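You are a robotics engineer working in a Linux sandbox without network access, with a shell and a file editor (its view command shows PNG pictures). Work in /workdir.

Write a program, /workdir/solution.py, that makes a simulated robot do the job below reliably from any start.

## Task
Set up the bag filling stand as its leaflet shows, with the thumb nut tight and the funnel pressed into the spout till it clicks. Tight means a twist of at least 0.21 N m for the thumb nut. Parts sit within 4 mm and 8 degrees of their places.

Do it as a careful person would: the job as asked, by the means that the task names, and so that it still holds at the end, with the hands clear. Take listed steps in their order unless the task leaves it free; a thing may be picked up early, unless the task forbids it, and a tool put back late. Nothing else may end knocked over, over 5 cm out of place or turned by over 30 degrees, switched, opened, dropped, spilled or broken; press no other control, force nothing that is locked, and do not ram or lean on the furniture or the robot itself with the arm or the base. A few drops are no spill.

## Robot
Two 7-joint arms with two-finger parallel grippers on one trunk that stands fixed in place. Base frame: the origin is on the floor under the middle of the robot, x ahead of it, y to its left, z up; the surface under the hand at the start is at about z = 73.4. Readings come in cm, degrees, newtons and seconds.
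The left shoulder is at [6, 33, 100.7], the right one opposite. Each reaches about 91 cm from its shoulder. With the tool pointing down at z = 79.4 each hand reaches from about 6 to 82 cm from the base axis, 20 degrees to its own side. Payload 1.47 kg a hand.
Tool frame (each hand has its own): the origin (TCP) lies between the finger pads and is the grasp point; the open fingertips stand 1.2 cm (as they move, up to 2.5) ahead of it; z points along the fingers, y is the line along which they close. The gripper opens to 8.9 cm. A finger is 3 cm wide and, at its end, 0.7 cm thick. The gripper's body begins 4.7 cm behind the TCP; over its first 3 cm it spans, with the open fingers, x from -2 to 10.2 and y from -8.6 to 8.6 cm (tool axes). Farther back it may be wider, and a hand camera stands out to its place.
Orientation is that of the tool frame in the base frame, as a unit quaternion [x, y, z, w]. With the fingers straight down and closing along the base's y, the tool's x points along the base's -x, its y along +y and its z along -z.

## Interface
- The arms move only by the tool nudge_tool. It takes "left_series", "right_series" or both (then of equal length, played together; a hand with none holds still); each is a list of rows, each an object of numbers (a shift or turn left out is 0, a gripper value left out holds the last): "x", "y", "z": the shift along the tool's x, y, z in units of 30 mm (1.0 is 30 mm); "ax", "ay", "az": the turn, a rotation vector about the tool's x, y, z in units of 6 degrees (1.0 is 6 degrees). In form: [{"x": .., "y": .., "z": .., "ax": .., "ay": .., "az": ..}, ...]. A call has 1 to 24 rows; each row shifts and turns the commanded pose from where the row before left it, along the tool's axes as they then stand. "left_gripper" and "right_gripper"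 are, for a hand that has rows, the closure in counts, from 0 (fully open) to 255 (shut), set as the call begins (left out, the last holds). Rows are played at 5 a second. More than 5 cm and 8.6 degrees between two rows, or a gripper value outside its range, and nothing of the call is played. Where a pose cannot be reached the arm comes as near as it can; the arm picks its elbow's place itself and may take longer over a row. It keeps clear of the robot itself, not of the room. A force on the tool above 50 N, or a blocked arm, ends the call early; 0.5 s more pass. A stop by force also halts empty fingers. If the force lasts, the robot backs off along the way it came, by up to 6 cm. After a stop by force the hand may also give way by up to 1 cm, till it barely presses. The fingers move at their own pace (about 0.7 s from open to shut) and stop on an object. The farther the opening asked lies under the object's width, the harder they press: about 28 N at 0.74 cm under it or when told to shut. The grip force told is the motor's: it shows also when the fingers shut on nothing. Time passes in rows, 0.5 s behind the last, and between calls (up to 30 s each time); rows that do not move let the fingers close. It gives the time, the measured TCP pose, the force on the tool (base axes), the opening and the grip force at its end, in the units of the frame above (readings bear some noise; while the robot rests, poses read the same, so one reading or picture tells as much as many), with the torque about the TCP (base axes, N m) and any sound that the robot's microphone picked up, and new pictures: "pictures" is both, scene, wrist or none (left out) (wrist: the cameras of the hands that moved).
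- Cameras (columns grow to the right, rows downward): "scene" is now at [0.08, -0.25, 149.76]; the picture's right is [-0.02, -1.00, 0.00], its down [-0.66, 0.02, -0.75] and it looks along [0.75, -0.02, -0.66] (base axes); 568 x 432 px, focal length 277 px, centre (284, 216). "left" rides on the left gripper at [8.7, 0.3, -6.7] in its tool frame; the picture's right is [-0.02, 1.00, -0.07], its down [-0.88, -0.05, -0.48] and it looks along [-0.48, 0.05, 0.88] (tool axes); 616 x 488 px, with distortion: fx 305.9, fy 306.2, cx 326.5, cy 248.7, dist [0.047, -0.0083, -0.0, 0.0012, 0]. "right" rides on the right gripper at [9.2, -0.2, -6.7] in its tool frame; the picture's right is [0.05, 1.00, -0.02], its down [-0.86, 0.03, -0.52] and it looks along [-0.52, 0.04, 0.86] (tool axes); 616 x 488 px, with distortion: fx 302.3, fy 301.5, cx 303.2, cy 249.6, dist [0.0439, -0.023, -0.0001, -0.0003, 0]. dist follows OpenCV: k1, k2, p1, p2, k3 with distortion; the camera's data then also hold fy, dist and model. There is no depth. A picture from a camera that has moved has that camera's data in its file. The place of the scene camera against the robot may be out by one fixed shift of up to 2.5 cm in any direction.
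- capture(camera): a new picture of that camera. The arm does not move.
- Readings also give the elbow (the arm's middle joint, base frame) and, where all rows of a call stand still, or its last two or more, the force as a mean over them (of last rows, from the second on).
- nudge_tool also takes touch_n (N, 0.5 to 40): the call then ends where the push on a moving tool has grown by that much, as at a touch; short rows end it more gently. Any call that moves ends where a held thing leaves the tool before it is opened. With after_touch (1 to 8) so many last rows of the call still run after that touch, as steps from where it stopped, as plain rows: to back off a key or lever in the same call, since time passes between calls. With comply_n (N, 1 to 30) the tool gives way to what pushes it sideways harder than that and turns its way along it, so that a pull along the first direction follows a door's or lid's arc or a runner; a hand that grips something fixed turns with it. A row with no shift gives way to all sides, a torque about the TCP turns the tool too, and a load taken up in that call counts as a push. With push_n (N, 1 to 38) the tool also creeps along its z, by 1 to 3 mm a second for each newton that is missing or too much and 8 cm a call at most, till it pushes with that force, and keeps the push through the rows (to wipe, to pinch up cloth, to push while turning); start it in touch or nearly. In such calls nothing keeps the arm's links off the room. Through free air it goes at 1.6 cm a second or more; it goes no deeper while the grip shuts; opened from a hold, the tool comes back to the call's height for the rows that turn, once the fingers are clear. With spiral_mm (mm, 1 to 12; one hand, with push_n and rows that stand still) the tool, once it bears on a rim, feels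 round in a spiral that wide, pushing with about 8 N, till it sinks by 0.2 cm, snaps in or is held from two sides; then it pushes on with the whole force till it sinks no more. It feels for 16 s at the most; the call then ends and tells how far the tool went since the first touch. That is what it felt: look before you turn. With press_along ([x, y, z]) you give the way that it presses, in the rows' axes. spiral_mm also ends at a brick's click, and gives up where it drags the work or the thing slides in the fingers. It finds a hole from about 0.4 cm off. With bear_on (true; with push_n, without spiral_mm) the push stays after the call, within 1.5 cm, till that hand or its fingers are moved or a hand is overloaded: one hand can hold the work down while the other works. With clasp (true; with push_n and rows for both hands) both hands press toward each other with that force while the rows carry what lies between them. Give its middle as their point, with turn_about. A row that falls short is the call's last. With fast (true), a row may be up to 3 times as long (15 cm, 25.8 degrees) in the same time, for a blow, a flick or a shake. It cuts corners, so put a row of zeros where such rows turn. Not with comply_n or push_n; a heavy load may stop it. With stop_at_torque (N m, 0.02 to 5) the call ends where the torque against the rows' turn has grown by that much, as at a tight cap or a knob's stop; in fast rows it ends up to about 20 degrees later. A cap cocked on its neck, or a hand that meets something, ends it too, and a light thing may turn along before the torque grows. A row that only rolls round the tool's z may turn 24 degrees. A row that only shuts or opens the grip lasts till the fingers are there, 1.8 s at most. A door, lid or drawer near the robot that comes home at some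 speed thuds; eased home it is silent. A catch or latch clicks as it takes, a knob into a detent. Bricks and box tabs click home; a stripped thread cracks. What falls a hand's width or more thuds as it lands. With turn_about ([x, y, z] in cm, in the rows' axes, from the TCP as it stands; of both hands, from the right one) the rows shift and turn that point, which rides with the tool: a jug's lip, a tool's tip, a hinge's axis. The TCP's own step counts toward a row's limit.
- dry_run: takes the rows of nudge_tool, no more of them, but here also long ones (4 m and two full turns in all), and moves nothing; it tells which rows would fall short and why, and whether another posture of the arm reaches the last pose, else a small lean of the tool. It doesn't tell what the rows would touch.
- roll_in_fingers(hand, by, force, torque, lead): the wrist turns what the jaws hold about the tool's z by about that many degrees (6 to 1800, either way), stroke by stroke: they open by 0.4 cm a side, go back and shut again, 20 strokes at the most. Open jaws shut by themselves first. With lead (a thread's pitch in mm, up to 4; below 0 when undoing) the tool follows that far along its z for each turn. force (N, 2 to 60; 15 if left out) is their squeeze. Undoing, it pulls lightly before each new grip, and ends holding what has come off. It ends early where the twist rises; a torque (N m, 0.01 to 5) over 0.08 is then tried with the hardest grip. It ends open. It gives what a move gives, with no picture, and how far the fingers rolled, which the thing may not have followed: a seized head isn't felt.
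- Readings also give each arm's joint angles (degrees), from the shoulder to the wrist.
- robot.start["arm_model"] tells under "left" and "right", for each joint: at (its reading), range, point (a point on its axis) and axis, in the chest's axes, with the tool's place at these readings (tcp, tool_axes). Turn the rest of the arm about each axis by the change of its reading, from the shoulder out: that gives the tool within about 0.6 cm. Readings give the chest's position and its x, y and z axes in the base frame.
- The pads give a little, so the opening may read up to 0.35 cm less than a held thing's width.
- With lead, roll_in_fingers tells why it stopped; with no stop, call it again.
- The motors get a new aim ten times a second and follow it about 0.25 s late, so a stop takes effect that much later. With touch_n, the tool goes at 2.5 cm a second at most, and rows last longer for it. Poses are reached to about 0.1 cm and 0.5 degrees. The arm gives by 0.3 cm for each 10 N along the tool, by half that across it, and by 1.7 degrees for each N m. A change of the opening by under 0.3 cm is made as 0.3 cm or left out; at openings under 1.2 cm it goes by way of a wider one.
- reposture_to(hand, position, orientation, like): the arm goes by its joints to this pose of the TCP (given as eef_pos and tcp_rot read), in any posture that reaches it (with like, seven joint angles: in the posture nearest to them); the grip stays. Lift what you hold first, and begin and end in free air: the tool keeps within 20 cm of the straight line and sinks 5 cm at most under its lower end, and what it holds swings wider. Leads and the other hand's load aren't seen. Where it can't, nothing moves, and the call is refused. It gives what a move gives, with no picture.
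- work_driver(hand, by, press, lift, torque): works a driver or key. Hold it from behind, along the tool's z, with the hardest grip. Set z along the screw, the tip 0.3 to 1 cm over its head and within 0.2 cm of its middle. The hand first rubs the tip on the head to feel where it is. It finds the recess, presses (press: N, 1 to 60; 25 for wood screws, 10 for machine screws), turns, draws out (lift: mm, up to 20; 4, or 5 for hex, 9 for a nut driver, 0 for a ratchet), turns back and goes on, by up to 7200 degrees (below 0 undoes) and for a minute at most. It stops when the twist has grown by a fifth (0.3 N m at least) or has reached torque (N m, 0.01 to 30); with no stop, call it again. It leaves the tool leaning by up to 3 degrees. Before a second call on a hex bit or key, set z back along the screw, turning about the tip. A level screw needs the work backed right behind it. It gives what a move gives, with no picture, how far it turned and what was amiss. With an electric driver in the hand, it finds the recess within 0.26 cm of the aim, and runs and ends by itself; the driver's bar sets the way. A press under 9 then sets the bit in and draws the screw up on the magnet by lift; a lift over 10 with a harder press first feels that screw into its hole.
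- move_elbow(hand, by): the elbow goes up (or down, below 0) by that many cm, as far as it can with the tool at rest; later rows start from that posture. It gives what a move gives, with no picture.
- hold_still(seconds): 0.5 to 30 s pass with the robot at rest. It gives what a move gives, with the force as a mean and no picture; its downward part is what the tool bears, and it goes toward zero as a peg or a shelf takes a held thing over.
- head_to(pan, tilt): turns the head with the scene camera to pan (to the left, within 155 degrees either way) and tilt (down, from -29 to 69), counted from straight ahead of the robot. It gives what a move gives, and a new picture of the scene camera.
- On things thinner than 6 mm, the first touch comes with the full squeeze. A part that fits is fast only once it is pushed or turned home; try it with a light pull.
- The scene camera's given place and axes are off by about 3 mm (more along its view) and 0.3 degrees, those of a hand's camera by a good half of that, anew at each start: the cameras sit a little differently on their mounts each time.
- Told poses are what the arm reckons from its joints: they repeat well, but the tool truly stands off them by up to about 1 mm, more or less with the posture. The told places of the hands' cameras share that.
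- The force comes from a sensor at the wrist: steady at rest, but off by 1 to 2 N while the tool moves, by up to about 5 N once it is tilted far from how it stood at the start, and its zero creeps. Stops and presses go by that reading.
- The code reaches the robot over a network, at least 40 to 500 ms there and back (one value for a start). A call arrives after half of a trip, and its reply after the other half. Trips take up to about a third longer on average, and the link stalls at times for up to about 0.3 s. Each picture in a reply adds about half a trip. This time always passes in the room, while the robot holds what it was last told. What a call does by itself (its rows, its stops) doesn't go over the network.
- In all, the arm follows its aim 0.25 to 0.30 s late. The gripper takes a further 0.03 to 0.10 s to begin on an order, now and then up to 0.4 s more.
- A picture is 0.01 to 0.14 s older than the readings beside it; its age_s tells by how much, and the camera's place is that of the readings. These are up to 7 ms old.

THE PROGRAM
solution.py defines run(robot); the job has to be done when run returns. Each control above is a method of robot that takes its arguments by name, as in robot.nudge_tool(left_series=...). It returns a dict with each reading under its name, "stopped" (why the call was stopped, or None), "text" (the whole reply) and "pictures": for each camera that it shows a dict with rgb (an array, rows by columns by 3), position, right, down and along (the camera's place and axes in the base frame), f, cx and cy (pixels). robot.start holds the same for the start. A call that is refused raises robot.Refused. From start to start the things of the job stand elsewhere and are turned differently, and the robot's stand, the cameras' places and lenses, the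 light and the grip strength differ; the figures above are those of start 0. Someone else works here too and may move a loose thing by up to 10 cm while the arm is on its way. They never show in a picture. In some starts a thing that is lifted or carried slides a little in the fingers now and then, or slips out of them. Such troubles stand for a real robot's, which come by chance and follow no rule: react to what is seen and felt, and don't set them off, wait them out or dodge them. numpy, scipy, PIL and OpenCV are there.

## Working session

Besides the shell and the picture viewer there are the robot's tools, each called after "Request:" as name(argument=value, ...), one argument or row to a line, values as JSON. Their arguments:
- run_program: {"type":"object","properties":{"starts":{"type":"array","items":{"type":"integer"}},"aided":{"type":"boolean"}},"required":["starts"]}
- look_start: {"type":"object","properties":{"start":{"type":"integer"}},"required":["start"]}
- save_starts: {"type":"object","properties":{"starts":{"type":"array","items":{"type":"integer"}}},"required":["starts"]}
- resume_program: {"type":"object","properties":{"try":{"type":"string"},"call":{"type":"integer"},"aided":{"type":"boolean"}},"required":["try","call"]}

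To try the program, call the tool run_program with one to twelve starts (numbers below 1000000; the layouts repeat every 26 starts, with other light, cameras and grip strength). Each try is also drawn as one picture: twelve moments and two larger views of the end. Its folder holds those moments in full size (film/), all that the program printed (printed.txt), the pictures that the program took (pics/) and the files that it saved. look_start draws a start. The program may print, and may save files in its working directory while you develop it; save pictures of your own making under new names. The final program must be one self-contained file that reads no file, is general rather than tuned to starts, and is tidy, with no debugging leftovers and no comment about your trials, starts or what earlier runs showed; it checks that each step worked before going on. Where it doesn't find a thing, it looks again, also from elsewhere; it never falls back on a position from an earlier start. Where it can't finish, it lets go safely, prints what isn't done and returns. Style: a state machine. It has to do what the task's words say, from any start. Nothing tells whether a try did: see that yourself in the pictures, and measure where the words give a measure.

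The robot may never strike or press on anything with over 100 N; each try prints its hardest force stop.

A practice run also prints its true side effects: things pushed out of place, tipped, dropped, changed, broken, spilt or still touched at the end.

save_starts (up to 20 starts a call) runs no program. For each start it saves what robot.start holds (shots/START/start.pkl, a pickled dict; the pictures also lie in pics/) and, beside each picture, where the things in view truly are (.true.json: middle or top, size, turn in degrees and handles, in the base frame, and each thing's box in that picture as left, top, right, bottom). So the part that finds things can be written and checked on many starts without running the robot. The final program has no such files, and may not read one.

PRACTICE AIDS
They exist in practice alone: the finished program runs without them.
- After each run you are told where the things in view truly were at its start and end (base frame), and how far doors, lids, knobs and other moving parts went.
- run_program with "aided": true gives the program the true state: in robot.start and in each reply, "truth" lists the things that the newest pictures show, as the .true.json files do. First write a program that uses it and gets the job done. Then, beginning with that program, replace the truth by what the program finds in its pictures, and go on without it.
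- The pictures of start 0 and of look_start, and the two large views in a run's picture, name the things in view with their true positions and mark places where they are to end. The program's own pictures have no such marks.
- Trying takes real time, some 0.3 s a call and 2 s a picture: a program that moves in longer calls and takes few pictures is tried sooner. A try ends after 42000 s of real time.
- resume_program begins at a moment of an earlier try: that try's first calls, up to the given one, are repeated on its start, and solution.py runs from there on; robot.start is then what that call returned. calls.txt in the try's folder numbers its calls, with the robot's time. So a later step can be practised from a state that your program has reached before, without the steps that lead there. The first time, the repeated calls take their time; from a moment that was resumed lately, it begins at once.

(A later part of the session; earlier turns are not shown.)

```bash
cd /workdir && wc -l src/*.py && cat dev/cfg.py && cat dev/build.sh && cat dev/fk.sh && cat dev/show.sh && cat dev/ed.py
```

```text
   81 src/a_geometry.py
   86 src/b_shapes.py
  163 src/c_parts.py
   69 src/d_kinematics.py
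  284 src/e_vision.py
  186 src/f_hand.py
   64 src/g_planner.py
  305 src/h_world.py
  409 src/i_job.py
 1647 total
SAVE=('choose','carry','align','insert','inspect','turn_nut','press_funnel','recover','reach_nut','tighten_nut')
RESUME=('014_start2',49,'carry')
LIMIT=900
def HOOK(job,state): return state=='recover'
cd /workdir; cat src/*.py > /tmp/final.py
if [ "$1" = final ]; then cp /tmp/final.py solution.py; else
(cat /tmp/final.py dev/wrap.py; python3 -c "
import re; s=open('src/i_job.py').read(); print('STATES=',sorted(set(re.findall(r'self\.(\w+)\b(?![(.\w])',s))&set(re.findall(r'def (\w+)\(self\)',s))|{'survey'}))") > solution.py; fi
python3 -c "import solution" && tail -1 solution.py; rm -rf __pycache__; python3 -m pyflakes /tmp/final.py 2>/dev/null
export OMP_NUM_THREADS=1 OPENBLAS_NUM_THREADS=1; cd /workdir; (timeout 550 python3 dev/fake.py $1 $2 $3 > /tmp/a.txt 2>&1 &  timeout 550 python3 dev/fake.py $1 $(($2+$3)) $3 > /tmp/b.txt 2>&1; wait); cat /tmp/a.txt /tmp/b.txt > /tmp/c.txt; echo "$1 ok $(grep -c ' ok ' /tmp/c.txt) of $(wc -l < /tmp/c.txt)"; grep "${4:-FAIL\|LIMIT\|Setb\|Error}" /tmp/c.txt | sed 's/ R\(\*[0-9]*\)\?//g; s/Setback: //g' | cut -c1-200
# usage: show.sh run from_call to_call [width]
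awk -v a=$2 -v b=$3 '{ if (match($0,/^ *#[0-9]+/)) n=substr($1,2)+0; if (n>=a && n<=b) print }' /workdir/runs/$1*/dbg.txt | grep -v ' capture$' | sed "s/ (\(left\|right\) hand): / /; s/the force on the tool changed by as much as was asked[^']*/TOUCH/; s/'\(left\|right\)_gripper'/g/; s/; the commanded[^']*//; s/{'hand.*orientation[^}]*}/REPOSTURE/; s/^ *//; s/, / /g" | cut -c1-${4:-200}
def sub(f,a,b):
    f=f if '/' in f else __import__('glob').glob('/workdir/src/%s_*.py'%f)[0]
    s=open(f).read(); assert s.count(a)==1,(f,a[:60],s.count(a)); open(f,'w').write(s.replace(a,b))
```

```bash
cd /workdir && cat src/a_geometry.py src/b_shapes.py src/c_parts.py
```

```text
import collections
import contextlib
import functools
import itertools

import cv2
import numpy as np
from scipy import ndimage
from scipy.spatial import cKDTree
from scipy.spatial.transform import Rotation

# ----------------------------------------------------------------------------
# Rigid motions: 4 x 4 matrices, lengths in cm, angles in degrees
# ----------------------------------------------------------------------------

X, Y, Z = np.eye(3)


def unit(v):
    v = np.asarray(v, float)
    return v / np.maximum(np.linalg.norm(v, axis=-1, keepdims=True), 1e-12)


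def frame(rotation=np.eye(3), origin=(0, 0, 0)):
    pose = np.eye(4)
    pose[:3, :3], pose[:3, 3] = rotation, origin
    return pose


def shift(vector):
    return frame(origin=vector)


def turn(rotation_vector, about=(0, 0, 0)):
    rotation = Rotation.from_rotvec(np.array(rotation_vector, float), degrees=True).as_matrix()
    return frame(rotation, about - rotation @ about)


def twist(change, about=(0, 0, 0)):
    """The motion by three shifts and a rotation vector."""
    return shift(change[:3]) @ turn(change[3:], about)


def turn_vector(rotation):
    return Rotation.from_matrix(rotation[:3, :3]).as_rotvec(degrees=True)


def inv(pose):
    return np.linalg.inv(pose)


def apply(pose, points):
    return np.asarray(points, float) @ pose[:3, :3].T + pose[:3, 3]


def angle_between(a, b):
    return float(np.degrees(np.arccos(np.clip(unit(a) @ unit(b), -1, 1))))


def swing(a, b):
    """The shortest rotation vector that takes direction a to direction b."""
    return unit(np.cross(a, b)) * angle_between(a, b)


def heading(vector):
    return float(np.degrees(np.arctan2(vector[1], vector[0])))


def wrap(angle):
    return (angle + 180) % 360 - 180


def apart(poses, pose):
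    """How far poses are from a pose, with 8 degrees counting as about 1 cm."""
    return np.linalg.norm((poses - pose)[..., :3, :] * [5, 5, 5, 1], axis=(-2, -1))


def closest(poses, pose):
    return poses[apart(poses, pose).argmin()]


# ----------------------------------------------------------------------------
# Shapes
# ----------------------------------------------------------------------------

def lathe(profile, sides=48, at=(0, 0, 0)):
    """Quads of a closed, anticlockwise (radius, height) profile swept round z; radii are to the flats."""
    angles = (np.arange(sides + 1) + 0.5) * 2 * np.pi / sides
    rim = np.c_[np.cos(angles), np.sin(angles), 0 * angles] / np.cos(np.pi / sides)
    rings = [radius * rim + height * Z + at for radius, height in profile]
    return np.concatenate([np.stack([a[:-1], a[1:], b[1:], b[:-1]], 1)
                           for a, b in zip(rings, rings[1:] + rings[:1])])


def cuboid(low, high):
    low, high = np.minimum(low, high), np.maximum(low, high)
    corners = np.array(list(itertools.product(*zip(low, high))), float)
    return corners[[[0, 1, 3, 2], [4, 6, 7, 5], [0, 4, 5, 1], [2, 3, 7, 6], [0, 2, 6, 4], [1, 5, 7, 3]]]


def quad_normals(quads):
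    return np.cross(quads[:, 2] - quads[:, 0], quads[:, 3] - quads[:, 1]) / 2


def hidden(points, quads):
    """Which points lie behind one of the quads, seen from the origin."""
    quads = quads[(quad_normals(quads) * quads[:, 0]).sum(1) < 0]
    a, b, c = np.concatenate([quads[:, [0, 1, 2]], quads[:, [0, 2, 3]]]).transpose(1, 0, 2)
    volume = (a * np.cross(b, c)).sum(1, keepdims=True)
    solid = volume[:, 0] < -1e-6
    nearer = (points - 0.06 * unit(points)).T.astype(np.float32)
    u, v, w = ((np.cross(p, q)[solid] / volume[solid]).astype(np.float32) @ nearer
               for p, q in ((b, c), (c, a), (a, b)))
    return ((np.minimum(np.minimum(u, v), w) > 0) & (u + v + w > 1)).any(0)


class Shape:
    """A solid made of quads, with points along its edges and over its skin."""

    def __init__(self, *pieces):
        quads = np.concatenate(pieces)
        self.quads = quads[np.linalg.norm(quad_normals(quads), axis=1) > 1e-7]
        self.normals = unit(quad_normals(self.quads))
        self.corners = np.unique(self.quads.reshape(-1, 3).round(4), axis=0)
        self.low, self.high = self.corners.min(0), self.corners.max(0)
        self.middle = (self.low + self.high) / 2
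        self.radius = np.linalg.norm(self.corners - self.middle, axis=1).max()
        self._sample_edges()
        self._sample_skin()

    def _sample_edges(self, spacing=0.35):
        faces = {}
        for index, quad in enumerate(self.quads.round(4).tolist()):
            for a, b in zip(quad, quad[1:] + quad[:1]):
                if a != b:
                    faces.setdefault(tuple(sorted((tuple(a), tuple(b)))), []).append(index)
        rows = []
        for (a, b), pair in faces.items():
            along = np.subtract(b, a)
            length = np.linalg.norm(along)
            count = max(1, round(length / spacing))
            rows += [(*(a + along * (i + 0.5) / count), *(along / length), length / count, pair[0], pair[-1])
                     for i in range(count)]
        rows = np.array(rows)
        self.edge_points, self.edge_ways, self.edge_lengths = rows[:, :3], rows[:, 3:6], rows[:, 6]
        self.edge_faces = self.normals[rows[:, 7:].astype(int)]
        self.edge_sharp = (self.edge_faces[:, 0] * self.edge_faces[:, 1]).sum(1) < 0.79

    def _sample_skin(self, spacing=0.5):
        points, normals = [], []
        for (a, b, c, d), normal in zip(self.quads, self.normals):
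            across, along = (1 + int(2 * np.linalg.norm(side) / spacing) for side in (b - a, d - a))
            u, v = (g.reshape(-1, 1) for g in np.meshgrid((np.arange(across) + 0.5) / across,
                                                          (np.arange(along) + 0.5) / along))
            points.append((1 - v) * (a + u * (b - a)) + v * (d + u * (c - d)))
            normals.append(np.tile(normal, (len(u), 1)))
        points, normals = np.concatenate(points), np.concatenate(normals)
        keep = np.unique(np.c_[np.floor(points / spacing), normals[:, 2] > 0], axis=0, return_index=True)[1]
        self.skin, self.skin_normals = points[keep], normals[keep]

    def edges_seen_from(self, eye):
        """Indices of the edge points on the outline or on a crease that the shape itself does not hide."""
        facing = np.einsum('nfk,nk->nf', self.edge_faces, eye - self.edge_points) > 0
        index = np.flatnonzero((facing[:, 0] != facing[:, 1]) | (self.edge_sharp & facing.all(1)))
        return index[~hidden(self.edge_points[index] - eye, self.quads - eye)]


# ----------------------------------------------------------------------------
# The stand and its parts. Each stands on its origin with z up. The base's
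# origin is under the post, and its ring lies toward -x.
# ----------------------------------------------------------------------------

BASE, DISH, SLEEVE, RING_ARM, NUT, SPOUT, FUNNEL = (
    'stand base', 'spill dish', 'spacer sleeve', 'ring arm', 'thumb nut', 'bag spout', 'funnel')
LEAFLET_ORDER = (DISH, SLEEVE, RING_ARM, NUT, SPOUT, FUNNEL)

SPAN, PLATE, POST_TOP = 7.89, 1.15, 16.92
SLEEVE_LENGTH, ARM_HEIGHT, NUT_HEIGHT, SPOUT_HEIGHT, SPOUT_TUBE, FUNNEL_NECK = 12.87, 1.5, 1.4, 6.25, 4.7, 1.4
NUT_LEAD_IN, THREAD_PITCH, CATCH = 0.44, 0.125, 0.3
ARM_TOP = PLATE + SLEEVE_LENGTH + ARM_HEIGHT

PIECES = {
    BASE: [cuboid((-13.35, -6.16, 0), (2.32, 6.16, PLATE)),
           lathe([(3.91, PLATE), (4.3, PLATE), (4.3, 1.35), (3.91, 1.35)], at=-SPAN * X),
           lathe([(0, PLATE), (.57, PLATE), (.57, 15.35), (.42, ARM_TOP), (0, ARM_TOP)], 4),
           lathe([(0, ARM_TOP), (.36, ARM_TOP), (.36, POST_TOP), (0, POST_TOP)], 16)],
    DISH: [lathe([(0, 0), (3.78, 0), (4.39, 2.45), (3.5, .4), (0, .4)])],
    SLEEVE: [lathe([(.89, 0), (1.26, 0), (1.26, SLEEVE_LENGTH), (.89, SLEEVE_LENGTH)], 32)],
    RING_ARM: [lathe([(1.86, 0), (2.65, 0), (2.65, ARM_HEIGHT), (1.86, ARM_HEIGHT)], at=-SPAN * X),
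               cuboid((-5.4, -1.03, 0), (-1.53, 1.03, ARM_HEIGHT)),
               lathe([(.64, 0), (1.53, 0), (1.53, ARM_HEIGHT), (.64, ARM_HEIGHT)], 4)],
    NUT: [lathe([(.39, 0), (.84, 0), (.84, .02), (1.36, .02), (1.45, .2), (1.45, 1.2), (1.36, 1.38), (.84, 1.38),
                 (.84, NUT_HEIGHT), (.39, NUT_HEIGHT)], 10)],
    SPOUT: [lathe([(1.4, 0), (1.59, 0), (1.75, .45), (1.75, SPOUT_TUBE), (2.28, SPOUT_TUBE), (2.28, SPOUT_HEIGHT),
                   (1.52, SPOUT_HEIGHT)], 32)],
    FUNNEL: [lathe([(1.2, 0), (1.39, 0), (1.39, FUNNEL_NECK), (1.98, FUNNEL_NECK), (1.98, 2.44), (1.5, 2.44),
                    (5.1, 6.1), (5.1, 7.68), (4.95, 6.15), (1.13, 2.46)])],
}

# The hue of each part (None for grey), how far it may stray, and the share of the part that shows it.
PAINT = {BASE: (None, 0, 1), DISH: (-4, 22, .85), SLEEVE: (None, 0, 1), RING_ARM: (-120, 35, .85),
         NUT: (80, 25, .25), SPOUT: (None, 0, 1), FUNNEL: (32, 18, .85)}

# The ways in which each part can lie on the table, as turns about x and then y. The first is upright.
RESTS = {BASE: [(0, 0)], DISH: [(0, 0), (180, 0)], SLEEVE: [(0, 0), (90, 0)], RING_ARM: [(0, 0), (90, 6.8)],
         NUT: [(0, 0), (0, 90)], SPOUT: [(0, 0), (83, 0), (180, 0)], FUNNEL: [(0, 0), (59, 0), (180, 0)]}

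# How a part that is not to be had upright is put down: on its side, or so that it sinks upright by itself.
HALFWAY = {DISH: (76, 0), RING_ARM: (45, 0)}

# The part that each one goes onto, its place there, and how far above that place the two first meet.
SEATS = {
    BASE: (None, (0, 0, 0), 0),
    DISH: (BASE, (-SPAN, 0, PLATE + .05), 0.4),
    SLEEVE: (BASE, (0, 0, PLATE + .05), POST_TOP - PLATE),
    RING_ARM: (BASE, (0, 0, ARM_TOP - ARM_HEIGHT + .05), POST_TOP - ARM_TOP + ARM_HEIGHT),
    NUT: (BASE, (0, 0, POST_TOP - NUT_LEAD_IN), NUT_LEAD_IN),
    SPOUT: (RING_ARM, (-SPAN, 0, ARM_HEIGHT - SPOUT_TUBE), SPOUT_TUBE),
    FUNNEL: (SPOUT, (0, 0, SPOUT_HEIGHT - FUNNEL_NECK), FUNNEL_NECK),
}

# point: what the finger ends reach, closing along x. width: what lies between the pads. pitch: how far the hand
# may lean about that line. turn: how the pinch is turned from upright. fits: whether the part can be fitted so.
Pinch = collections.namedtuple('Pinch', 'point width pitch turn fits', defaults=(0 * Z, True))
PINCHES = {
    BASE: [],
    DISH: [Pinch((3.83, 0, .85), .55, 30, 15 * Y), Pinch((0, 0, 1.1), 8.05, 60, 180 * X, False)],
    SLEEVE: [Pinch((0, 0, 9.8), 2.52, 60)],
    RING_ARM: [Pinch((0, 0, .25), 3.06, 40, 90 * Z), Pinch((-3.5, .4, .75), 1.5, 10, 120 * unit((1, -1, 1)), False),
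               *(Pinch((-SPAN, 0, .25), 5.3, 40, angle * Z, False) for angle in (55, 90, 125))],
    NUT: [Pinch((0, 0, .3), 2.9, 60)],
    SPOUT: [Pinch((0, 0, 4.95), 4.56, 60), Pinch((0, 0, 3), 3.5, 60, 180 * X, False)],
    FUNNEL: [Pinch((4.92, 0, 6.05), .55, 60), Pinch((0, 0, 2.2), 3.96, 50, 180 * X, False)],
}

Hold = collections.namedtuple('Hold', 'cost pose width opening fits')


class Part:
    """A part at its true size: its shape, the ways to hold it, and where it is believed to be."""

    def __init__(self, name, scale):
        self.name, self.pose, self.found = name, None, False
        self.shape = Shape(*(scale * piece for piece in PIECES[name]))
        self.hub = scale * np.array((-SPAN, 0, PLATE)) if name == BASE else self.shape.middle
        *self.rests, self.halfway = [self.grounded(turn(Y * pitch) @ turn(X * roll) @ shift(-self.hub), 0)
                                     for roll, pitch in [*RESTS[name], HALFWAY.get(name, RESTS[name][:2][-1])]]
        self.host, seat, entry = SEATS[name]
        self.seat, self.entry = shift(scale * np.array(seat)), scale * entry
        self.round = name not in (BASE, RING_ARM)
        count = 1 if not self.round else 10 if name == NUT else 24
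        flips = (0, 180) if name in (SLEEVE, RING_ARM, NUT) else (0,)
        self.symmetries = np.array([turn(X * flip, self.hub) @ turn(Z * 360 * i / count)
                                    for flip in flips for i in range(count)])
        self.holds = sorted((hold for pinch in PINCHES[name] for hold in self._holds(pinch, scale)),
                            key=lambda hold: hold.cost)

    def _holds(self, pinch, scale):
        """The tool's poses in the part's frame that keep a good piece of the pads on the pinched place."""
        place, width = shift(scale * np.array(pinch.point)) @ turn(pinch.turn) @ frame(np.c_[Y, X, -Z]), scale * pinch.width
        rolls = (0,) if self.round and pinch.point[0] == 0 else (0, 180)
        for pitch, roll in itertools.product(range(-pinch.pitch, pinch.pitch + 1, 10), rolls):
            side = -1 if pitch > 0 else 1
            for aside in (0, 1.2) if abs(pitch) > 35 else (0,):
                corner = side * (FINGER_HALF_WIDTH * max(1 - abs(pitch) / 45, 0) + aside)
                pose = (place @ turn(Z * roll) @ shift(corner * X) @ turn(Y * pitch)
                        @ shift((-side * FINGER_HALF_WIDTH, 0, -finger_reach(width))))
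                yield Hold(abs(pitch) / (10 if self.name == NUT else 30) + aside, pose, width,
                           min(width + JAW_ROOM, FULL_OPENING), pinch.fits)

    def grounded(self, pose, level):
        return shift(Z * (level - apply(pose, self.shape.corners)[:, 2].min())) @ pose

    def nearest_rest(self, pose):
        """The index of the rest that the pose is nearest to, and the pose tipped into that rest."""
        ups = np.array([(rest @ self.symmetries)[:, 2, :3] for rest in self.rests])
        index, symmetry = np.unravel_index((ups @ pose[2, :3]).argmax(), ups.shape[:2])
        up = ups[index, symmetry]
        if self.round:
            up = unit(pose[2, :3] * [1, 1, 0]) * np.hypot(*up[:2]) + up * Z
        return index, turn(swing(pose[:3, :3] @ up, Z), apply(pose, self.hub)) @ pose

    def skin(self):
        return apply(self.pose, self.shape.skin)

    def place(self):
        return apply(self.pose, self.hub)


# ----------------------------------------------------------------------------
# The gripper's shape, in the tool's frame
# ----------------------------------------------------------------------------

FULL_OPENING, FINGER_HALF_WIDTH = 8.87, 1.5
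JAW_ROOM, RELEASE, BACK_OFF = 2.0, 1.5, 5.0


def finger_reach(opening):
    return float(np.interp(opening, [0, 1.9, 3.3, 4.7, 5.8, 6.8, 7.9, FULL_OPENING],
                           [2.44, 2.52, 2.47, 2.32, 2.14, 1.92, 1.59, 1.21]))


def gripper_boxes(opening, camera):
    """Boxes (low and high corners) round the fingers, their links, the body, the camera and the wrist."""
    tip, pad, half = finger_reach(opening), min(opening, FULL_OPENING) / 2, FINGER_HALF_WIDTH
    finger = np.array([[(-half, pad, tip - 1.1), (half, pad + 0.7, tip)],
                       [(-half, pad, tip - 4.0), (half, pad + 1.3, tip - 1.1)],
                       [(-half, pad, tip - 5.7), (half, pad + 2.8, tip - 4.0)],
                       [(-half, pad, -9.0), (half, 5.4 + 0.8 * pad, tip - 5.7)]])
    body = np.array([[(-2.6, -5.3, -8), (2.6, 5.3, -4.7)],
                     [(-5.9, -5.3, -19), (3.8, 5.3, -8)],
                     [camera + (-1.8, -1.8, -3.3), camera + (2.6, 1.8, 1.0)],
                     [(3, -1.5, -12.5), (camera[0], 1.5, camera[2] - 1.2)],
                     [(-11, -11, -33), (11, 11, -20)]])
    return np.sort(np.concatenate([finger, finger * [1, -1, 1], body]), axis=1)


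def gap_to_boxes(points, boxes):
    """The least distance from the points to the boxes; below zero where one lies inside."""
    least = np.inf
    for low, high in boxes:
        outside = np.maximum(low - points, points - high)
        worst = outside.max(1)
        near = worst < min(least, 6.0)
        if near.any():
            gaps = np.linalg.norm(np.maximum(outside[near], 0), axis=1) + np.minimum(worst[near], 0)
            least = min(least, gaps.min())
    return float(min(least, 6.0))
```

```bash
cd /workdir && cat src/d_kinematics.py src/f_hand.py
```

```text
# ----------------------------------------------------------------------------
# Arm kinematics
# ----------------------------------------------------------------------------

class Arm:
    """One arm's chain of joints, in the base frame."""

    ROLL_LIMIT = 150
    EASY_POSTURE = np.array([0., 20, 0, 95, 0, 60, 0])

    def __init__(self, model, chest):
        self.rest = np.array(model['at'])
        self.limits = np.array(model['range'])
        self.points = apply(chest, model['point'])
        self.axes = unit(np.array(model['axis']) @ chest[:3, :3].T)
        tool_axes = Rotation.from_matrix(np.array(model['tool_axes']).T).as_matrix()
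        self.tool = chest @ frame(tool_axes, model['tcp'])
        self.shoulder, elbow, wrist, flange = self.points[[0, 3, 4, 6]]
        self.length = np.linalg.norm(elbow - self.shoulder) + np.linalg.norm(wrist - elbow)
        wrist_in_tool = apply(inv(self.tool), wrist)
        self.wrist_back, self.wrist_aside = -wrist_in_tool[2], np.linalg.norm(wrist_in_tool[:2])
        self.roll_sign = np.sign(self.axes[6] @ self.tool[:3, 2])

    def forward(self, joints):
        """The tool's pose and its Jacobian (cm and degrees per degree)."""
        pose, axes, points = np.eye(4), [], []
        for axis, point, angle in zip(self.axes, self.points, joints - self.rest):
            axes.append(pose[:3, :3] @ axis)
            points.append(apply(pose, point))
            pose = pose @ turn(axis * angle, point)
        pose = pose @ self.tool
        return pose, np.r_[np.radians(np.cross(axes, pose[:3, 3] - points)).T, np.transpose(axes)]

    def follow(self, joints, poses):
        """The joint angles that track the poses with the least joint motion."""
        track = []
        for goal in poses:
            for _ in range(2):
                pose, jacobian = self.forward(joints)
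                error = np.r_[goal[:3, 3] - pose[:3, 3], turn_vector(goal @ inv(pose))]
                joints = joints + jacobian.T @ np.linalg.solve(jacobian @ jacobian.T + 1e-4 * np.eye(6), error)
            track.append(joints)
        return np.array(track)

    def shoulder_in_tool(self, poses):
        return np.einsum('...ij,...i->...j', poses[..., :3, :3], self.shoulder - poses[..., :3, 3])

    def slack(self, poses):
        """How much farther the wrist could stretch at these tool poses."""
        seen = self.shoulder_in_tool(poses)
        return self.length - np.hypot(seen[..., 2] + self.wrist_back,
                                      np.linalg.norm(seen[..., :2], axis=-1) - self.wrist_aside)

    def roll(self, poses):
        """About where the last joint stands at these tool poses, with the elbow up."""
        inward = unit((self.shoulder - poses[..., :3, 3] + self.wrist_back * poses[..., :3, 2]) * [1, 1, 0])
        along = poses[..., :3, 2]
        inward = inward - (along - Z) * ((inward * along).sum(-1) / np.maximum(1 - along[..., 2], 1e-6))[..., None]
        seen = np.einsum('...ij,...i->...j', poses[..., :3, :3], -inward)
        return -self.roll_sign * np.degrees(np.arctan2(seen[..., 1], seen[..., 0]))

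    def posture(self, pose):
        """The joint angles for a tool pose with the elbow straight up."""
        joints = self.EASY_POSTURE.copy()
        joints[0] = self.axes[0, 2] * heading(pose[:3, 3] - self.wrist_back * pose[:3, 2] - self.shoulder)
        joints[6] = self.roll(pose)
        return self.follow(joints, between(self.forward(joints)[0], pose))[-1]


# ----------------------------------------------------------------------------
# Moving a hand
# ----------------------------------------------------------------------------

class Setback(Exception):
    """A step did not go as meant; the state machine decides how to go on."""


GIVE = np.array([0.025, 0.025, 0.04])
FINGERS_DOWN = frame(np.diag([1., -1, -1]))


def tool_pose(position, yaw, lean=(0, 0, 0)):
    """Fingers down with the camera toward yaw, then leant by a level rotation vector."""
    return shift(position) @ turn(lean) @ turn(Z * yaw) @ FINGERS_DOWN


def yaw_and_lean(pose):
    lean = swing(-Z, pose[:3, 2])
    return heading((turn(-lean) @ pose)[:3, 0]), lean


def between(start, goal, step=4.0, extra_turns=0):
    """Poses from just after start to goal, near enough to each other to be rows."""
    (yaw, lean), (end_yaw, end_lean) = yaw_and_lean(start), yaw_and_lean(goal)
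    way, spin, tip = goal[:3, 3] - start[:3, 3], wrap(end_yaw - yaw) + 360 * extra_turns, end_lean - lean
    count = int(max(np.linalg.norm(way) / step, (abs(spin) + np.linalg.norm(tip)) / 8.2)) + 1
    return [tool_pose(start[:3, 3] + t * way, yaw + t * spin, lean + t * tip)
            for t in np.arange(1, count + 1) / count]


class Link:
    """The robot's controls, with the newest readings and the sounds heard."""

    def __init__(self, robot):
        self.robot, self.readings, self.sounds = robot, robot.start, []

    def call(self, control, **arguments):
        try:
            reply = getattr(self.robot, control)(**arguments)
        except self.robot.Refused as refusal:
            raise Setback(f'{control} was refused: {refusal}') from refusal
        if 'left_eef_pos' in reply:
            self.readings = reply
        self.sounds.append(str(reply.get('heard', '')))
        return reply

    def heard(self, *sounds):
        return any(sound in heard for sound in sounds for heard in self.sounds)


class Hand:
    """One arm with its gripper and camera, the part that it holds, and that part's pose in the tool's frame."""

    def __init__(self, link, side):
        self.link, self.side = link, side
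        start = link.robot.start
        chest = frame(np.transpose(start['chest axes']), start['chest position'])
        self.arm = Arm(start['arm_model'][side], chest)
        picture = start['pictures'].get(side) or link.call('capture', camera=side)['pictures'][side]
        self.mount = inv(self.pose) @ camera_pose(picture)
        self.correction, self.zero = np.eye(4), np.zeros(6)
        self.part = self.grip = None
        self.outward = np.sign(self.arm.shoulder[1])
        self.parking = tool_pose(self.arm.shoulder + (28, 24 * self.outward, 4), 0)
        self.halt = tool_pose(self.arm.shoulder + (50, -10 * self.outward, 7), 0)

    def reading(self, name):
        return np.array(self.link.readings[f'{self.side}_{name}'], float)

    @property
    def pose(self):
        return frame(Rotation.from_quat(self.reading('tcp_rot')).as_matrix(), self.reading('eef_pos'))

    @property
    def opening(self):
        return float(self.reading('width'))

    def boxes(self, opening=None):
        return gripper_boxes(self.opening if opening is None else opening, self.mount[:3, 3])

    def load(self):
        return apply(self.grip, self.part.shape.skin) if self.part else None

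    def rows(self, poses):
        steps = [inv(a) @ b for a, b in zip([self.pose, *poses], poses)]
        return [dict(zip(('x', 'y', 'z', 'ax', 'ay', 'az'), np.r_[step[:3, 3] / 3, turn_vector(step) / 6].tolist()))
                for step in steps]

    def play(self, poses, opening=None, **options):
        """Runs through the poses and gives the last reply; ends at the first stop."""
        rows = self.rows(poses)
        if opening is not None:
            options[f'{self.side}_gripper'] = int(np.clip(round(255 * (1 - opening / FULL_OPENING)), 0, 255))
        for first in range(0, len(rows), 24):
            reply = self.link.call('nudge_tool', **{f'{self.side}_series': rows[first:first + 24]}, **options)
            if reply['stopped']:
                break
        if self.part and not self.holds_something():
            raise Setback(f'the {self.part.name} has slipped out of the fingers')
        return reply

    def move(self, goal, step=4.0, **options):
        return self.play(between(self.pose, goal, step), **options)

    def settle(self, goal, tolerance=0.09):
        """Goes to a nearby goal and takes up what the joints' friction left over."""
        for _ in range(3):
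            error = inv(self.pose) @ goal
            if max(np.linalg.norm(error[:3, 3]), np.linalg.norm(turn_vector(error)) / 8) > tolerance:
                self.move(goal, 1.0)

    def look(self):
        return View(self, self.link.call('capture', camera=self.side)['pictures'][self.side])

    def camera_at(self, eye, yaw, lean):
        """The tool pose of that yaw and lean which puts the camera at the eye."""
        pose = tool_pose((0, 0, 0), yaw, lean)
        return shift(eye - apply(pose, self.mount[:3, 3])) @ pose

    def looking_at(self, point, distance, yaw, lean):
        sight = (tool_pose((0, 0, 0), yaw, lean) @ self.mount)[:3, :3] @ unit((0, -0.1, 1))
        return self.camera_at(point - distance * sight, yaw, lean)

    def tare(self):
        self.zero = np.r_[self.reading('ft_force'), self.reading('wrist_torque')]

    @property
    def force(self):
        return self.reading('ft_force') - self.zero[:3]

    def torque_about(self, point):
        return self.reading('wrist_torque') - self.zero[3:] + np.cross(self.pose[:3, 3] - point, self.force) / 100

    def relax(self):
        """Gives way until the tool presses on nothing."""
        for _ in range(7):
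            if np.linalg.norm(self.force) > 2:
                self.move(shift(GIVE * self.force) @ self.pose)

    def holds_something(self):
        return self.opening > 0.25 and self.reading('grip_force') > 8

    def set_opening(self, opening):
        return self.play([self.pose], opening)

    def see_grip(self, view):
        """Brings up to date how the held part sits in the fingers, and tells whether the view shows it."""
        score, grip = fit_held(self.part, self.grip, view)
        seen = score > 0.7 * RECOGNISED
        self.grip = grip if seen else self.grip
        self.part.pose = self.pose @ self.grip
        return seen

    def let_go(self):
        """Takes the strain off the fingers, opens them a little and draws them back."""
        part, self.part = self.part, None
        self.relax()
        if part:
            part.pose = self.pose @ self.grip
        self.set_opening(self.opening + RELEASE)
        self.move(self.within_reach(self.pose @ shift(-BACK_OFF * Z), 0.7), 1.0)

    def can_follow(self, poses, margin):
        track = self.arm.follow(self.reading('joint angles'), [self.pose, *poses])
        spare = np.minimum(track - self.arm.limits[:, 0], self.arm.limits[:, 1] - track)
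        return bool((spare >= np.minimum(margin, spare[0] - 2)).all() and np.abs(np.diff(track, axis=0)).max() < 28)

    def straighten(self, space):
        """Where there is room, brings a strayed elbow straight up, and so the joints well within their ranges."""
        pose, joints = self.pose, self.reading('joint angles')
        posture = self.arm.posture(pose)
        way = [self.arm.forward(angles)[0] for angles in np.linspace(joints, posture, 8)]
        if (np.abs(posture - joints).max() > 30 and abs(posture[6]) < 130 and pose[2, 3] > space.table + 12
                and min(space.gap(step, self.boxes(), self.load()) for step in way) > 2.5):
            self.link.call('reposture_to', hand=self.side, position=pose[:3, 3].tolist(), like=posture.tolist(),
                           orientation=Rotation.from_matrix(pose[:3, :3]).as_quat().tolist())

    def within_reach(self, pose, slack=1.0):
        """The pose, drawn toward the shoulder as far as it takes to reach it."""
        inward = unit((self.arm.shoulder - pose[:3, 3]) * [1, 1, 0])
        for _ in range(4):
            pose = shift(inward * max(0, slack - self.arm.slack(pose))) @ pose
        return pose
```

```bash
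cd /workdir && cat src/g_planner.py src/h_world.py
```

```text
# ----------------------------------------------------------------------------
# Free space: ways to travel, to take a part and to put it down
# ----------------------------------------------------------------------------

class Space:
    """The table and the points above it that a hand and its load must keep off."""

    def __init__(self, table, points):
        self.table, self.points, self.tree = table, points, cKDTree(points)

    def gap(self, pose, boxes, load=None):
        """The least distance of the gripper and its load (points in the tool's frame) from things."""
        near = self.points[self.tree.query_ball_point(apply(pose, -13 * Z), 28)]
        gap = gap_to_boxes(apply(inv(pose), near), boxes)
        if load is not None:
            load = apply(pose, load)
            gap = min(gap, self.tree.query(load, distance_upper_bound=4)[0].min(), load[:, 2].min() - self.table)
        return gap

    def over_table(self, pose, boxes):
        """Whether the fingers are off the table and the rest of the hand well off it."""
        heights = pose[2, 3] + (boxes * pose[2, :3]).min(1).sum(1) - self.table
        return heights[[0, 1, 4, 5]].min() > 0.1 and np.delete(heights, [0, 1, 4, 5]).min() > 1.0

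    def route(self, hand, goal, opening, margin):
        """The lowest way up, across and down to the goal that is free and within the joints' ranges."""
        start, boxes, load = hand.pose, hand.boxes(max(hand.opening, opening or 0)), hand.load()
        ends = [min(1.5, self.gap(pose, boxes, load) - 0.4) for pose in (start, goal)]
        slack = min(1.5, hand.arm.slack(start), hand.arm.slack(goal))
        for height, turns in itertools.product(self.table + np.arange(6, 46, 3), (0, 1, -1)):
            over = [shift(Z * max(0, height - pose[2, 3])) @ pose for pose in (start, goal)]
            legs = [between(start, over[0], 3.2), between(*over, 3.8, turns), between(over[1], goal, 3.2)]
            if len(legs[1]) > 55:
                continue
            legs = [[hand.within_reach(pose, slack) for pose in leg] for leg in legs]
            needs = [ends[0]] * len(legs[0]) + [2.0] * len(legs[1]) + [ends[1]] * len(legs[2])
            path = sum(legs, [])
            if all(self.gap(pose, boxes, load) >= need for pose, need in zip(path, needs)) and hand.can_follow(path, margin):
                return path
        return None

    def best_pose(self, hand, poses, opening, rise=0.0, extra=0.0, least_gap=0.15):
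        """The cost and index of the best of the tool poses, each to be left backward and reached from above."""
        arm, boxes = hand.arm, hand.boxes(opening)
        variants = np.array([poses, poses @ shift(-BACK_OFF * Z), shift(rise * Z) @ poses])
        slack, roll = arm.slack(variants), np.abs(arm.roll(variants)).max(0)
        lean = np.degrees(np.arccos(np.clip(-poses[:, 2, 2], -1, 1)))
        costs = (extra + (lean / 35) ** 2 + (roll / 160) ** 4 + np.maximum(0, 1 - slack.min(0) / 5) ** 2 * 3
                 + np.maximum(0, slack.max(0) - 32) / 8)
        costs[(slack.min(0) < 1.0) | (slack.max(0) > 44) | (roll > arm.ROLL_LIMIT) | (lean > 62)] = np.inf
        best = np.inf, None
        for index in np.argsort(costs):
            if costs[index] >= best[0]:
                break
            if not self.over_table(poses[index], boxes):
                continue
            swept = boxes - np.array([BACK_OFF * Z, 0 * Z])
            gap = self.gap(poses[index], swept)
            cost = costs[index] + 4 * max(0, 1 - gap / 3) ** 2
            if gap > least_gap and cost < best[0]:
                best = cost, index
        return best


# ----------------------------------------------------------------------------
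# What is where
# ----------------------------------------------------------------------------

TABLE_ABOUT = 73.4
FARTHEST_MOVE = 13
NO_POINTS = np.zeros((0, 3))


def thinned(points, spacing):
    return points[np.unique(np.floor(points / spacing), axis=0, return_index=True)[1]]


def clear_of(part, points):
    """Which of the points are neither on nor under the part."""
    skin = part.skin()
    return (cKDTree(skin[:, :2]).query(points[:, :2])[0] > 1.3) | (points[:, 2] > skin[:, 2].max() + 2)


def leaning_panels(points, table):
    """Points all over the leaflets that lean back behind the work, of which stereo sees only some print."""
    def leans_back(normal):
        return (abs(abs(normal[..., 2]) - 0.37) < 0.2) & (normal[..., 0] * np.sign(normal[..., 2]) < -0.7)

    random, panels = np.random.default_rng(0), [NO_POINTS]
    while len(points) > 50:
        a, b, c = points[random.integers(len(points), size=(3, 6000))]
        normals = unit(np.cross(b - a, c - a))
        leaning = leans_back(normals)
        near = abs(normals[leaning] @ points.T - (normals * a).sum(1)[leaning, None]) < 0.5
        if near.sum(1).max(initial=0) < 70:
            break
        on = points[near[near.sum(1).argmax()]]
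        middle, normal = on.mean(0), np.linalg.svd(on - on.mean(0), full_matrices=False)[2][2]
        level = unit(np.cross(normal, Z))
        rising = np.cross(level, normal) / np.cross(level, normal)[2]
        span = np.sort((on - middle) @ level)
        span = max(np.split(span, np.flatnonzero(np.diff(span) > 9) + 1), key=len)
        aside, behind = (points - middle) @ level, (middle - points) @ normal * np.sign(normal[2])
        abreast = (aside > span[0] - 1) & (aside < span[-1] + 1)
        if leans_back(normal) and np.ptp(on[:, 2]) > 3 and (abreast & (abs(behind - 5) < 3)).sum() < len(span) / 8:
            panels.append([middle + u * level + (table + height - middle[2]) * rising
                           for u in np.arange(span[0] - 1, span[-1] + 1.5) for height in range(26)])
        points = points[(abs(behind) > 1.5) | ~abreast]
    return np.concatenate(panels)


class World:
    """The table, the stand as far as it is built, the loose parts and the other things."""

    def __init__(self):
        self.table, self.scale = TABLE_ABOUT, 1.0
        self.parts = {name: Part(name, self.scale) for name in PIECES}
        self.fitted, self.clutter = [BASE], NO_POINTS

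    def missing(self):
        return [part for part in self.parts.values() if not part.found]

    def others(self, *parts):
        return [other for other in self.parts.values() if other.found and other not in parts]

    def screens(self, part, pose):
        """The faces of the other parts, were this one at that pose; what is fitted to the base goes with it."""
        quads = [NO_SCREENS]
        for other in self.others(part):
            carried = part.name == BASE and other.name in self.fitted
            quads.append(apply(pose @ inv(part.pose) @ other.pose if carried else other.pose, other.shape.quads))
        return np.concatenate(quads)

    def space(self, *without):
        return Space(self.table, np.concatenate([self.clutter] + [part.skin() for part in self.others(*without)]))

    def seat(self, part):
        return self.parts[part.host].pose @ part.seat

    def put(self, part, pose):
        """Notes where a part is; what is fitted to the base goes with it."""
        for name in self.fitted[1:] if part.name == BASE else ():
            self.parts[name].pose = pose @ inv(part.pose) @ self.parts[name].pose
        part.pose, part.found = pose, True

    def scored(self, part, pose, views):
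        return likeness(part, pose, views, self.screens(part, pose)), pose

    def fit(self, part, pose, views, spread, tolerances=(6, 4, 2.5, 1.5, 1)):
        return self.scored(part, refine(part, pose, views, self.screens(part, pose), spread, tolerances), views)

    def rest(self, part, pose, views):
        """The likeness and pose of the part near that pose: flat on the table, unless it clearly lies otherwise."""
        flat = self.fit(part, part.grounded(part.nearest_rest(pose)[1], self.table), views, (.7, .7, 0, 0, 0, 6))
        score, free = self.fit(part, pose, views, (.7, .7, .7, 6, 6, 6))
        sunk = apply(free, part.shape.corners)[:, 2].min() < self.table - 0.4
        return flat if part.name == BASE or sunk or score < flat[0] + 0.08 else (score - 0.08, free)

    def candidates(self, part, views, key_views, middle, radius):
        """The likeliest poses of the part within that radius of the middle, at about the table's height."""
        steps, found = np.arange(-radius, radius, 0.6), []
        spots = np.array([(middle[0] + x, middle[1] + y, self.table)
                          for x in steps for y in steps if x * x + y * y < radius ** 2])
        for rest in part.rests:
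            for _, pose in distinct(part, sum((proposals(part, rest, view, spots) for view in key_views), []), 4):
                found.append(self.fit(part, pose, views, (1, 1, .7, 0, 0, 8), (5, 3, 2, 1.2)))
        return distinct(part, [entry for entry in found if stands_out(part, entry[1], views)], 3)

    def locate_base(self, views, key_views, middle, radius):
        """Looks for the bare base, which tells the table's height, and tells whether it is there."""
        base = self.parts[BASE]
        for score, pose in self.candidates(base, views, key_views, middle, radius):
            if score > RECOGNISED:
                self.put(base, pose)
                self.table = pose[2, 3]
                return True
        return False

    def locate(self, part, views, key_views, middle, radius, needed):
        """Looks for the part and tells whether it is there. Where other things stand, it has to show better."""
        clutter, found = cKDTree(self.clutter), []
        for _, pose in self.candidates(part, views, key_views, middle, radius):
            score, pose = self.rest(part, pose, views)
            found.append((score - 0.1 * ((clutter.query(apply(pose, part.shape.skin))[0] < 0.8).mean() > 0.3), pose))
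        for score, pose in distinct(part, found, 1):
            if score > needed:
                self.put(part, pose)
                self.clutter = self.clutter[clear_of(part, self.clutter)]
                return True
        return False

    def track(self, part, views):
        """Brings a loose part's pose up to date from close views, or marks it as missing."""
        score, part.pose = self.rest(part, part.pose, views)
        part.found = score > RECOGNISED
        if score < CERTAIN:
            self.locate(part, views, views[-1:], part.place(), FARTHEST_MOVE, max(score + 0.05, RECOGNISED))
        return part.found

    def notice_moves(self, view, but):
        """Follows the loose parts that the view shows away from their places, and tells whether there were any."""
        moved = False
        for part in self.others(but, *(self.parts[name] for name in self.fitted)):
            shown = view.shows(apply(inv(view.pose), part.skin()[::10]), self.screens(part, part.pose)).mean() > 0.7
            if shown and self.scored(part, part.pose, [view])[0] < 0.6 * RECOGNISED:
                moved |= self.locate(part, [view], [view], part.place(), FARTHEST_MOVE, CERTAIN)
        return moved

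    def track_stand(self, views):
        """Brings the stand's pose up to date from close views, or marks it as missing."""
        base, parts = self.parts[BASE], [self.parts[name] for name in self.fitted]
        sightings = [(view, part.shape, self.screens(part, part.pose)) for part in parts for view in views]
        change = adjust(sightings, lambda change: [inv(view.pose) @ twist(change, base.place()) @ part.pose
                                                   for part in parts for view in views],
                        (.4, .4, 0, 0, 0, 2), (6, 4, 2.5, 1.5, 1))
        self.put(base, twist(change, base.place()) @ base.pose)
        base.found = max(self.scored(part, part.pose, views)[0] for part in parts) > RECOGNISED
        return base.found

    def seated(self, part, views, proud=0.0):
        """Measures a part on the stand and tells whether it sits in its place, or at most that much above it."""
        score, pose = self.fit(part, part.pose, views, (.3, .3, .3, 4, 4, 4), (8, 5, 3, 2, 1.2, 1))
        part.pose, part.found = closest(pose @ part.symmetries, self.seat(part)), score > 0.8 * RECOGNISED
        offset = part.pose[:3, 3] - self.seat(part)[:3, 3]
        return bool(part.found and np.linalg.norm(offset[:2]) < 0.35 and abs(offset[2]) < 0.3 + proud
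                    and angle_between(part.pose[:3, 2], Z) < (10 if part.name == RING_ARM else 6))

    def track_nut(self, views):
        """Brings up to date how far down the stud the nut is and how it is turned, or marks it as missing."""
        self.track_stand(views)
        nut, post = self.parts[NUT], self.parts[BASE].pose[:3, 3]
        upright = shift((post - nut.place()) * [1, 1, 0]) @ nut.nearest_rest(nut.pose)[1]
        score, nut.pose = self.fit(nut, upright, views, (.03, .03, .2, 0, 0, 8))
        nut.found = score > 0.8 * RECOGNISED
        return nut.found

    def nut_gap(self):
        return self.parts[NUT].place()[2] - self.table - self.scale * (ARM_TOP + NUT_HEIGHT / 2)

    def calibrate(self, hands, views):
        """Adjusts the cameras' mounts, the table's height, the parts' size and their places all together."""
        parts = self.others()

        def unpack(change):
            sized = np.diag([1 + change[0]] * 3 + [1])
            mounts = {hand: twist(change[2 + 6 * i:8 + 6 * i]) for i, hand in enumerate(hands)}
            poses = [twist((x, y, change[1], 0, 0, yaw), part.place()) @ part.grounded(part.pose, self.table)
                     for part, (x, y, yaw) in zip(parts, change[14:].reshape(-1, 3))]
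            return sized, mounts, poses

        def place(change):
            sized, mounts, poses = unpack(change)
            to_cameras = inv(np.array([view.told @ mounts[view.hand] for view in views]))
            return np.concatenate([to_cameras @ pose @ sized for pose in poses])

        change = adjust([(view, part.shape, self.screens(part, part.pose)) for part in parts for view in views], place,
                        [.03, 1] + [.2, .2, .3, .3, .3, .3] * 2 + [.4, .4, 2] * len(parts), (5, 3, 2, 1.5, 1, .8))
        _, mounts, poses = unpack(change)
        self.scale, self.table = self.scale * (1 + change[0]), self.table + change[1]
        self.parts = {name: Part(name, self.scale) for name in PIECES}
        for hand in hands:
            hand.correction = mounts[hand]
        for part, pose in zip(parts, poses):
            self.put(self.parts[part.name], pose)

    def map_clutter(self, points):
        """Keeps the stereo points that belong to no part, as columns that reach down to the table."""
        points = thinned(points[points[:, 2] > self.table + 1], 0.6)
        for part in self.others():
            points = points[clear_of(part, points)]
        points = points[cKDTree(points).query_ball_point(points, 2.0, return_length=True) >= 7]
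        columns = np.concatenate([points - drop * Z for drop in range(30)])
        self.clutter = np.r_[thinned(columns[columns[:, 2] > self.table], 0.7), leaning_panels(points, self.table)]


# ----------------------------------------------------------------------------
# Choosing the hand and the hold
# ----------------------------------------------------------------------------

PRESS_OPENING, PRESS_HEIGHT = 1.0, 3.3
AWKWARD = 9.0

Plan = collections.namedtuple('Plan', 'cost hand hold take target')
Stroke = collections.namedtuple('Stroke', 'hand hold first sweep')


def free_spot(world, part):
    """A roomy spot on the table before the stand that both hands reach."""
    base, things = world.parts[BASE].place(), cKDTree(world.space(part).points[:, :2])
    spots = base[:2] + np.array(list(itertools.product(range(-24, 1, 2), range(-26, 27, 2))))
    spots = spots[spots[:, 0] > 38]
    costs = np.maximum(0, 13 - things.query(spots)[0]) + np.linalg.norm(spots - (46, 0.5 * base[1]), axis=1) / 6
    return np.r_[spots[costs.argmin()], world.table]


def table_targets(world, part, ways):
    """Poses in which the part may be put down, upright or in a second way halfway, and what each leaves to do."""
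    spot = shift(free_spot(world, part))
    targets = [np.concatenate([spot @ turn(Z * yaw) @ rest @ part.symmetries
                               for yaw in (range(0, 360, 15) if index or not part.round else [0])])
               for index, rest in enumerate([part.rests[0], part.halfway][:ways])]
    return np.concatenate(targets), np.repeat(AWKWARD * np.arange(len(targets)), [len(poses) for poses in targets])


def plan_transfer(world, hands, part, failed_takes):
    """How to take the part to its seat or, where that is awkward, first to a better place on the table."""
    space, seats = world.space(part), world.seat(part) @ part.symmetries

    @functools.cache
    def taking(hand, index):
        poses = part.pose @ part.symmetries @ part.holds[index].pose
        shunned = sum(2.0 * (apart(poses, failed) < 3) for failed in failed_takes)
        cost, best = space.best_pose(hand, poses, part.holds[index].opening, 3, shunned)
        return cost, poses[best]

    def best_plan(targets, extra, rise, limit):
        best = Plan(limit, None, None, None, None)
        for (index, hold), hand in itertools.product(enumerate(part.holds), hands):
            if hold.cost < best.cost and (hold.fits or targets is not seats):
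                cost, take = taking(hand, index)
                if hold.cost + cost < best.cost:
                    more, target = space.best_pose(hand, targets @ hold.pose, hold.width + RELEASE, rise, extra)
                    if hold.cost + cost + more < best.cost:
                        best = Plan(hold.cost + cost + more, hand, hold, take, None if targets is seats else targets[target])
        return best

    plan = best_plan(seats, 0, part.entry + HOVER, np.inf)
    rest = part.nearest_rest(part.pose)[0]
    well_placed = rest == 0 and np.linalg.norm((part.place() - free_spot(world, part))[:2]) < 4
    if plan.cost > AWKWARD and not well_placed:
        staged = best_plan(*table_targets(world, part, 2 if rest else 1), 3, plan.cost - 3)
        plan = staged if staged.hand else plan
    if not plan.hand:
        raise Setback(f'neither hand can take the {part.name} as it lies')
    return plan


def plan_stroke(world, hands):
    """The hand, hold and starting pose with which the nut can be turned farthest in one go."""
    nut, options = world.parts[NUT], []
    space = world.space(nut)
    seat = shift((nut.place()[2] - apply(world.seat(nut), nut.hub)[2]) * Z) @ world.seat(nut)
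    for hand, hold in itertools.product(hands, [hold for hold in nut.holds if hold.cost <= 3]):
        poses = np.array([seat @ turn(-Z * angle) @ hold.pose for angle in range(0, 360, 12)])
        boxes = hand.boxes(hold.opening)
        free = ((hand.arm.slack(poses) > 1.5) & (hand.arm.slack(poses @ shift(-BACK_OFF * Z)) > 0.7)
                & (abs(hand.arm.roll(poses)) < 140) & [space.gap(pose, boxes) > 0.1 for pose in poses])
        for first in range(len(poses)):
            sweep = 12 * np.argmin(np.r_[np.roll(free, -first), False]) - 48
            options.append((sweep - 20 * hold.cost, Stroke(hand, hold, turn(-18 * Z, seat[:3, 3]) @ poses[first], sweep)))
    stroke = max(options, key=lambda option: option[0])[1]
    if stroke.sweep < 24:
        raise Setback('neither hand has room to turn the thumb nut')
    return stroke


def plan_press(world, hands):
    """The hand and tool pose that put the finger ends into the funnel's throat."""
    funnel = world.parts[FUNNEL]
    throat, space = apply(funnel.pose, world.scale * PRESS_HEIGHT * Z), world.space(funnel, world.parts[SPOUT])
    poses = np.array([tool_pose(throat, yaw) @ turn(pitch * Y) @ shift(-finger_reach(PRESS_OPENING) * Z)
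                      for yaw in range(0, 360, 15) for pitch in range(-24, 25, 6)])
    _, index, hand = min(((*space.best_pose(hand, poses, PRESS_OPENING, 6), hand) for hand in hands),
                         key=lambda entry: entry[0])
    if index is None:
        raise Setback('neither hand reaches into the funnel')
    return hand, poses[index]
```

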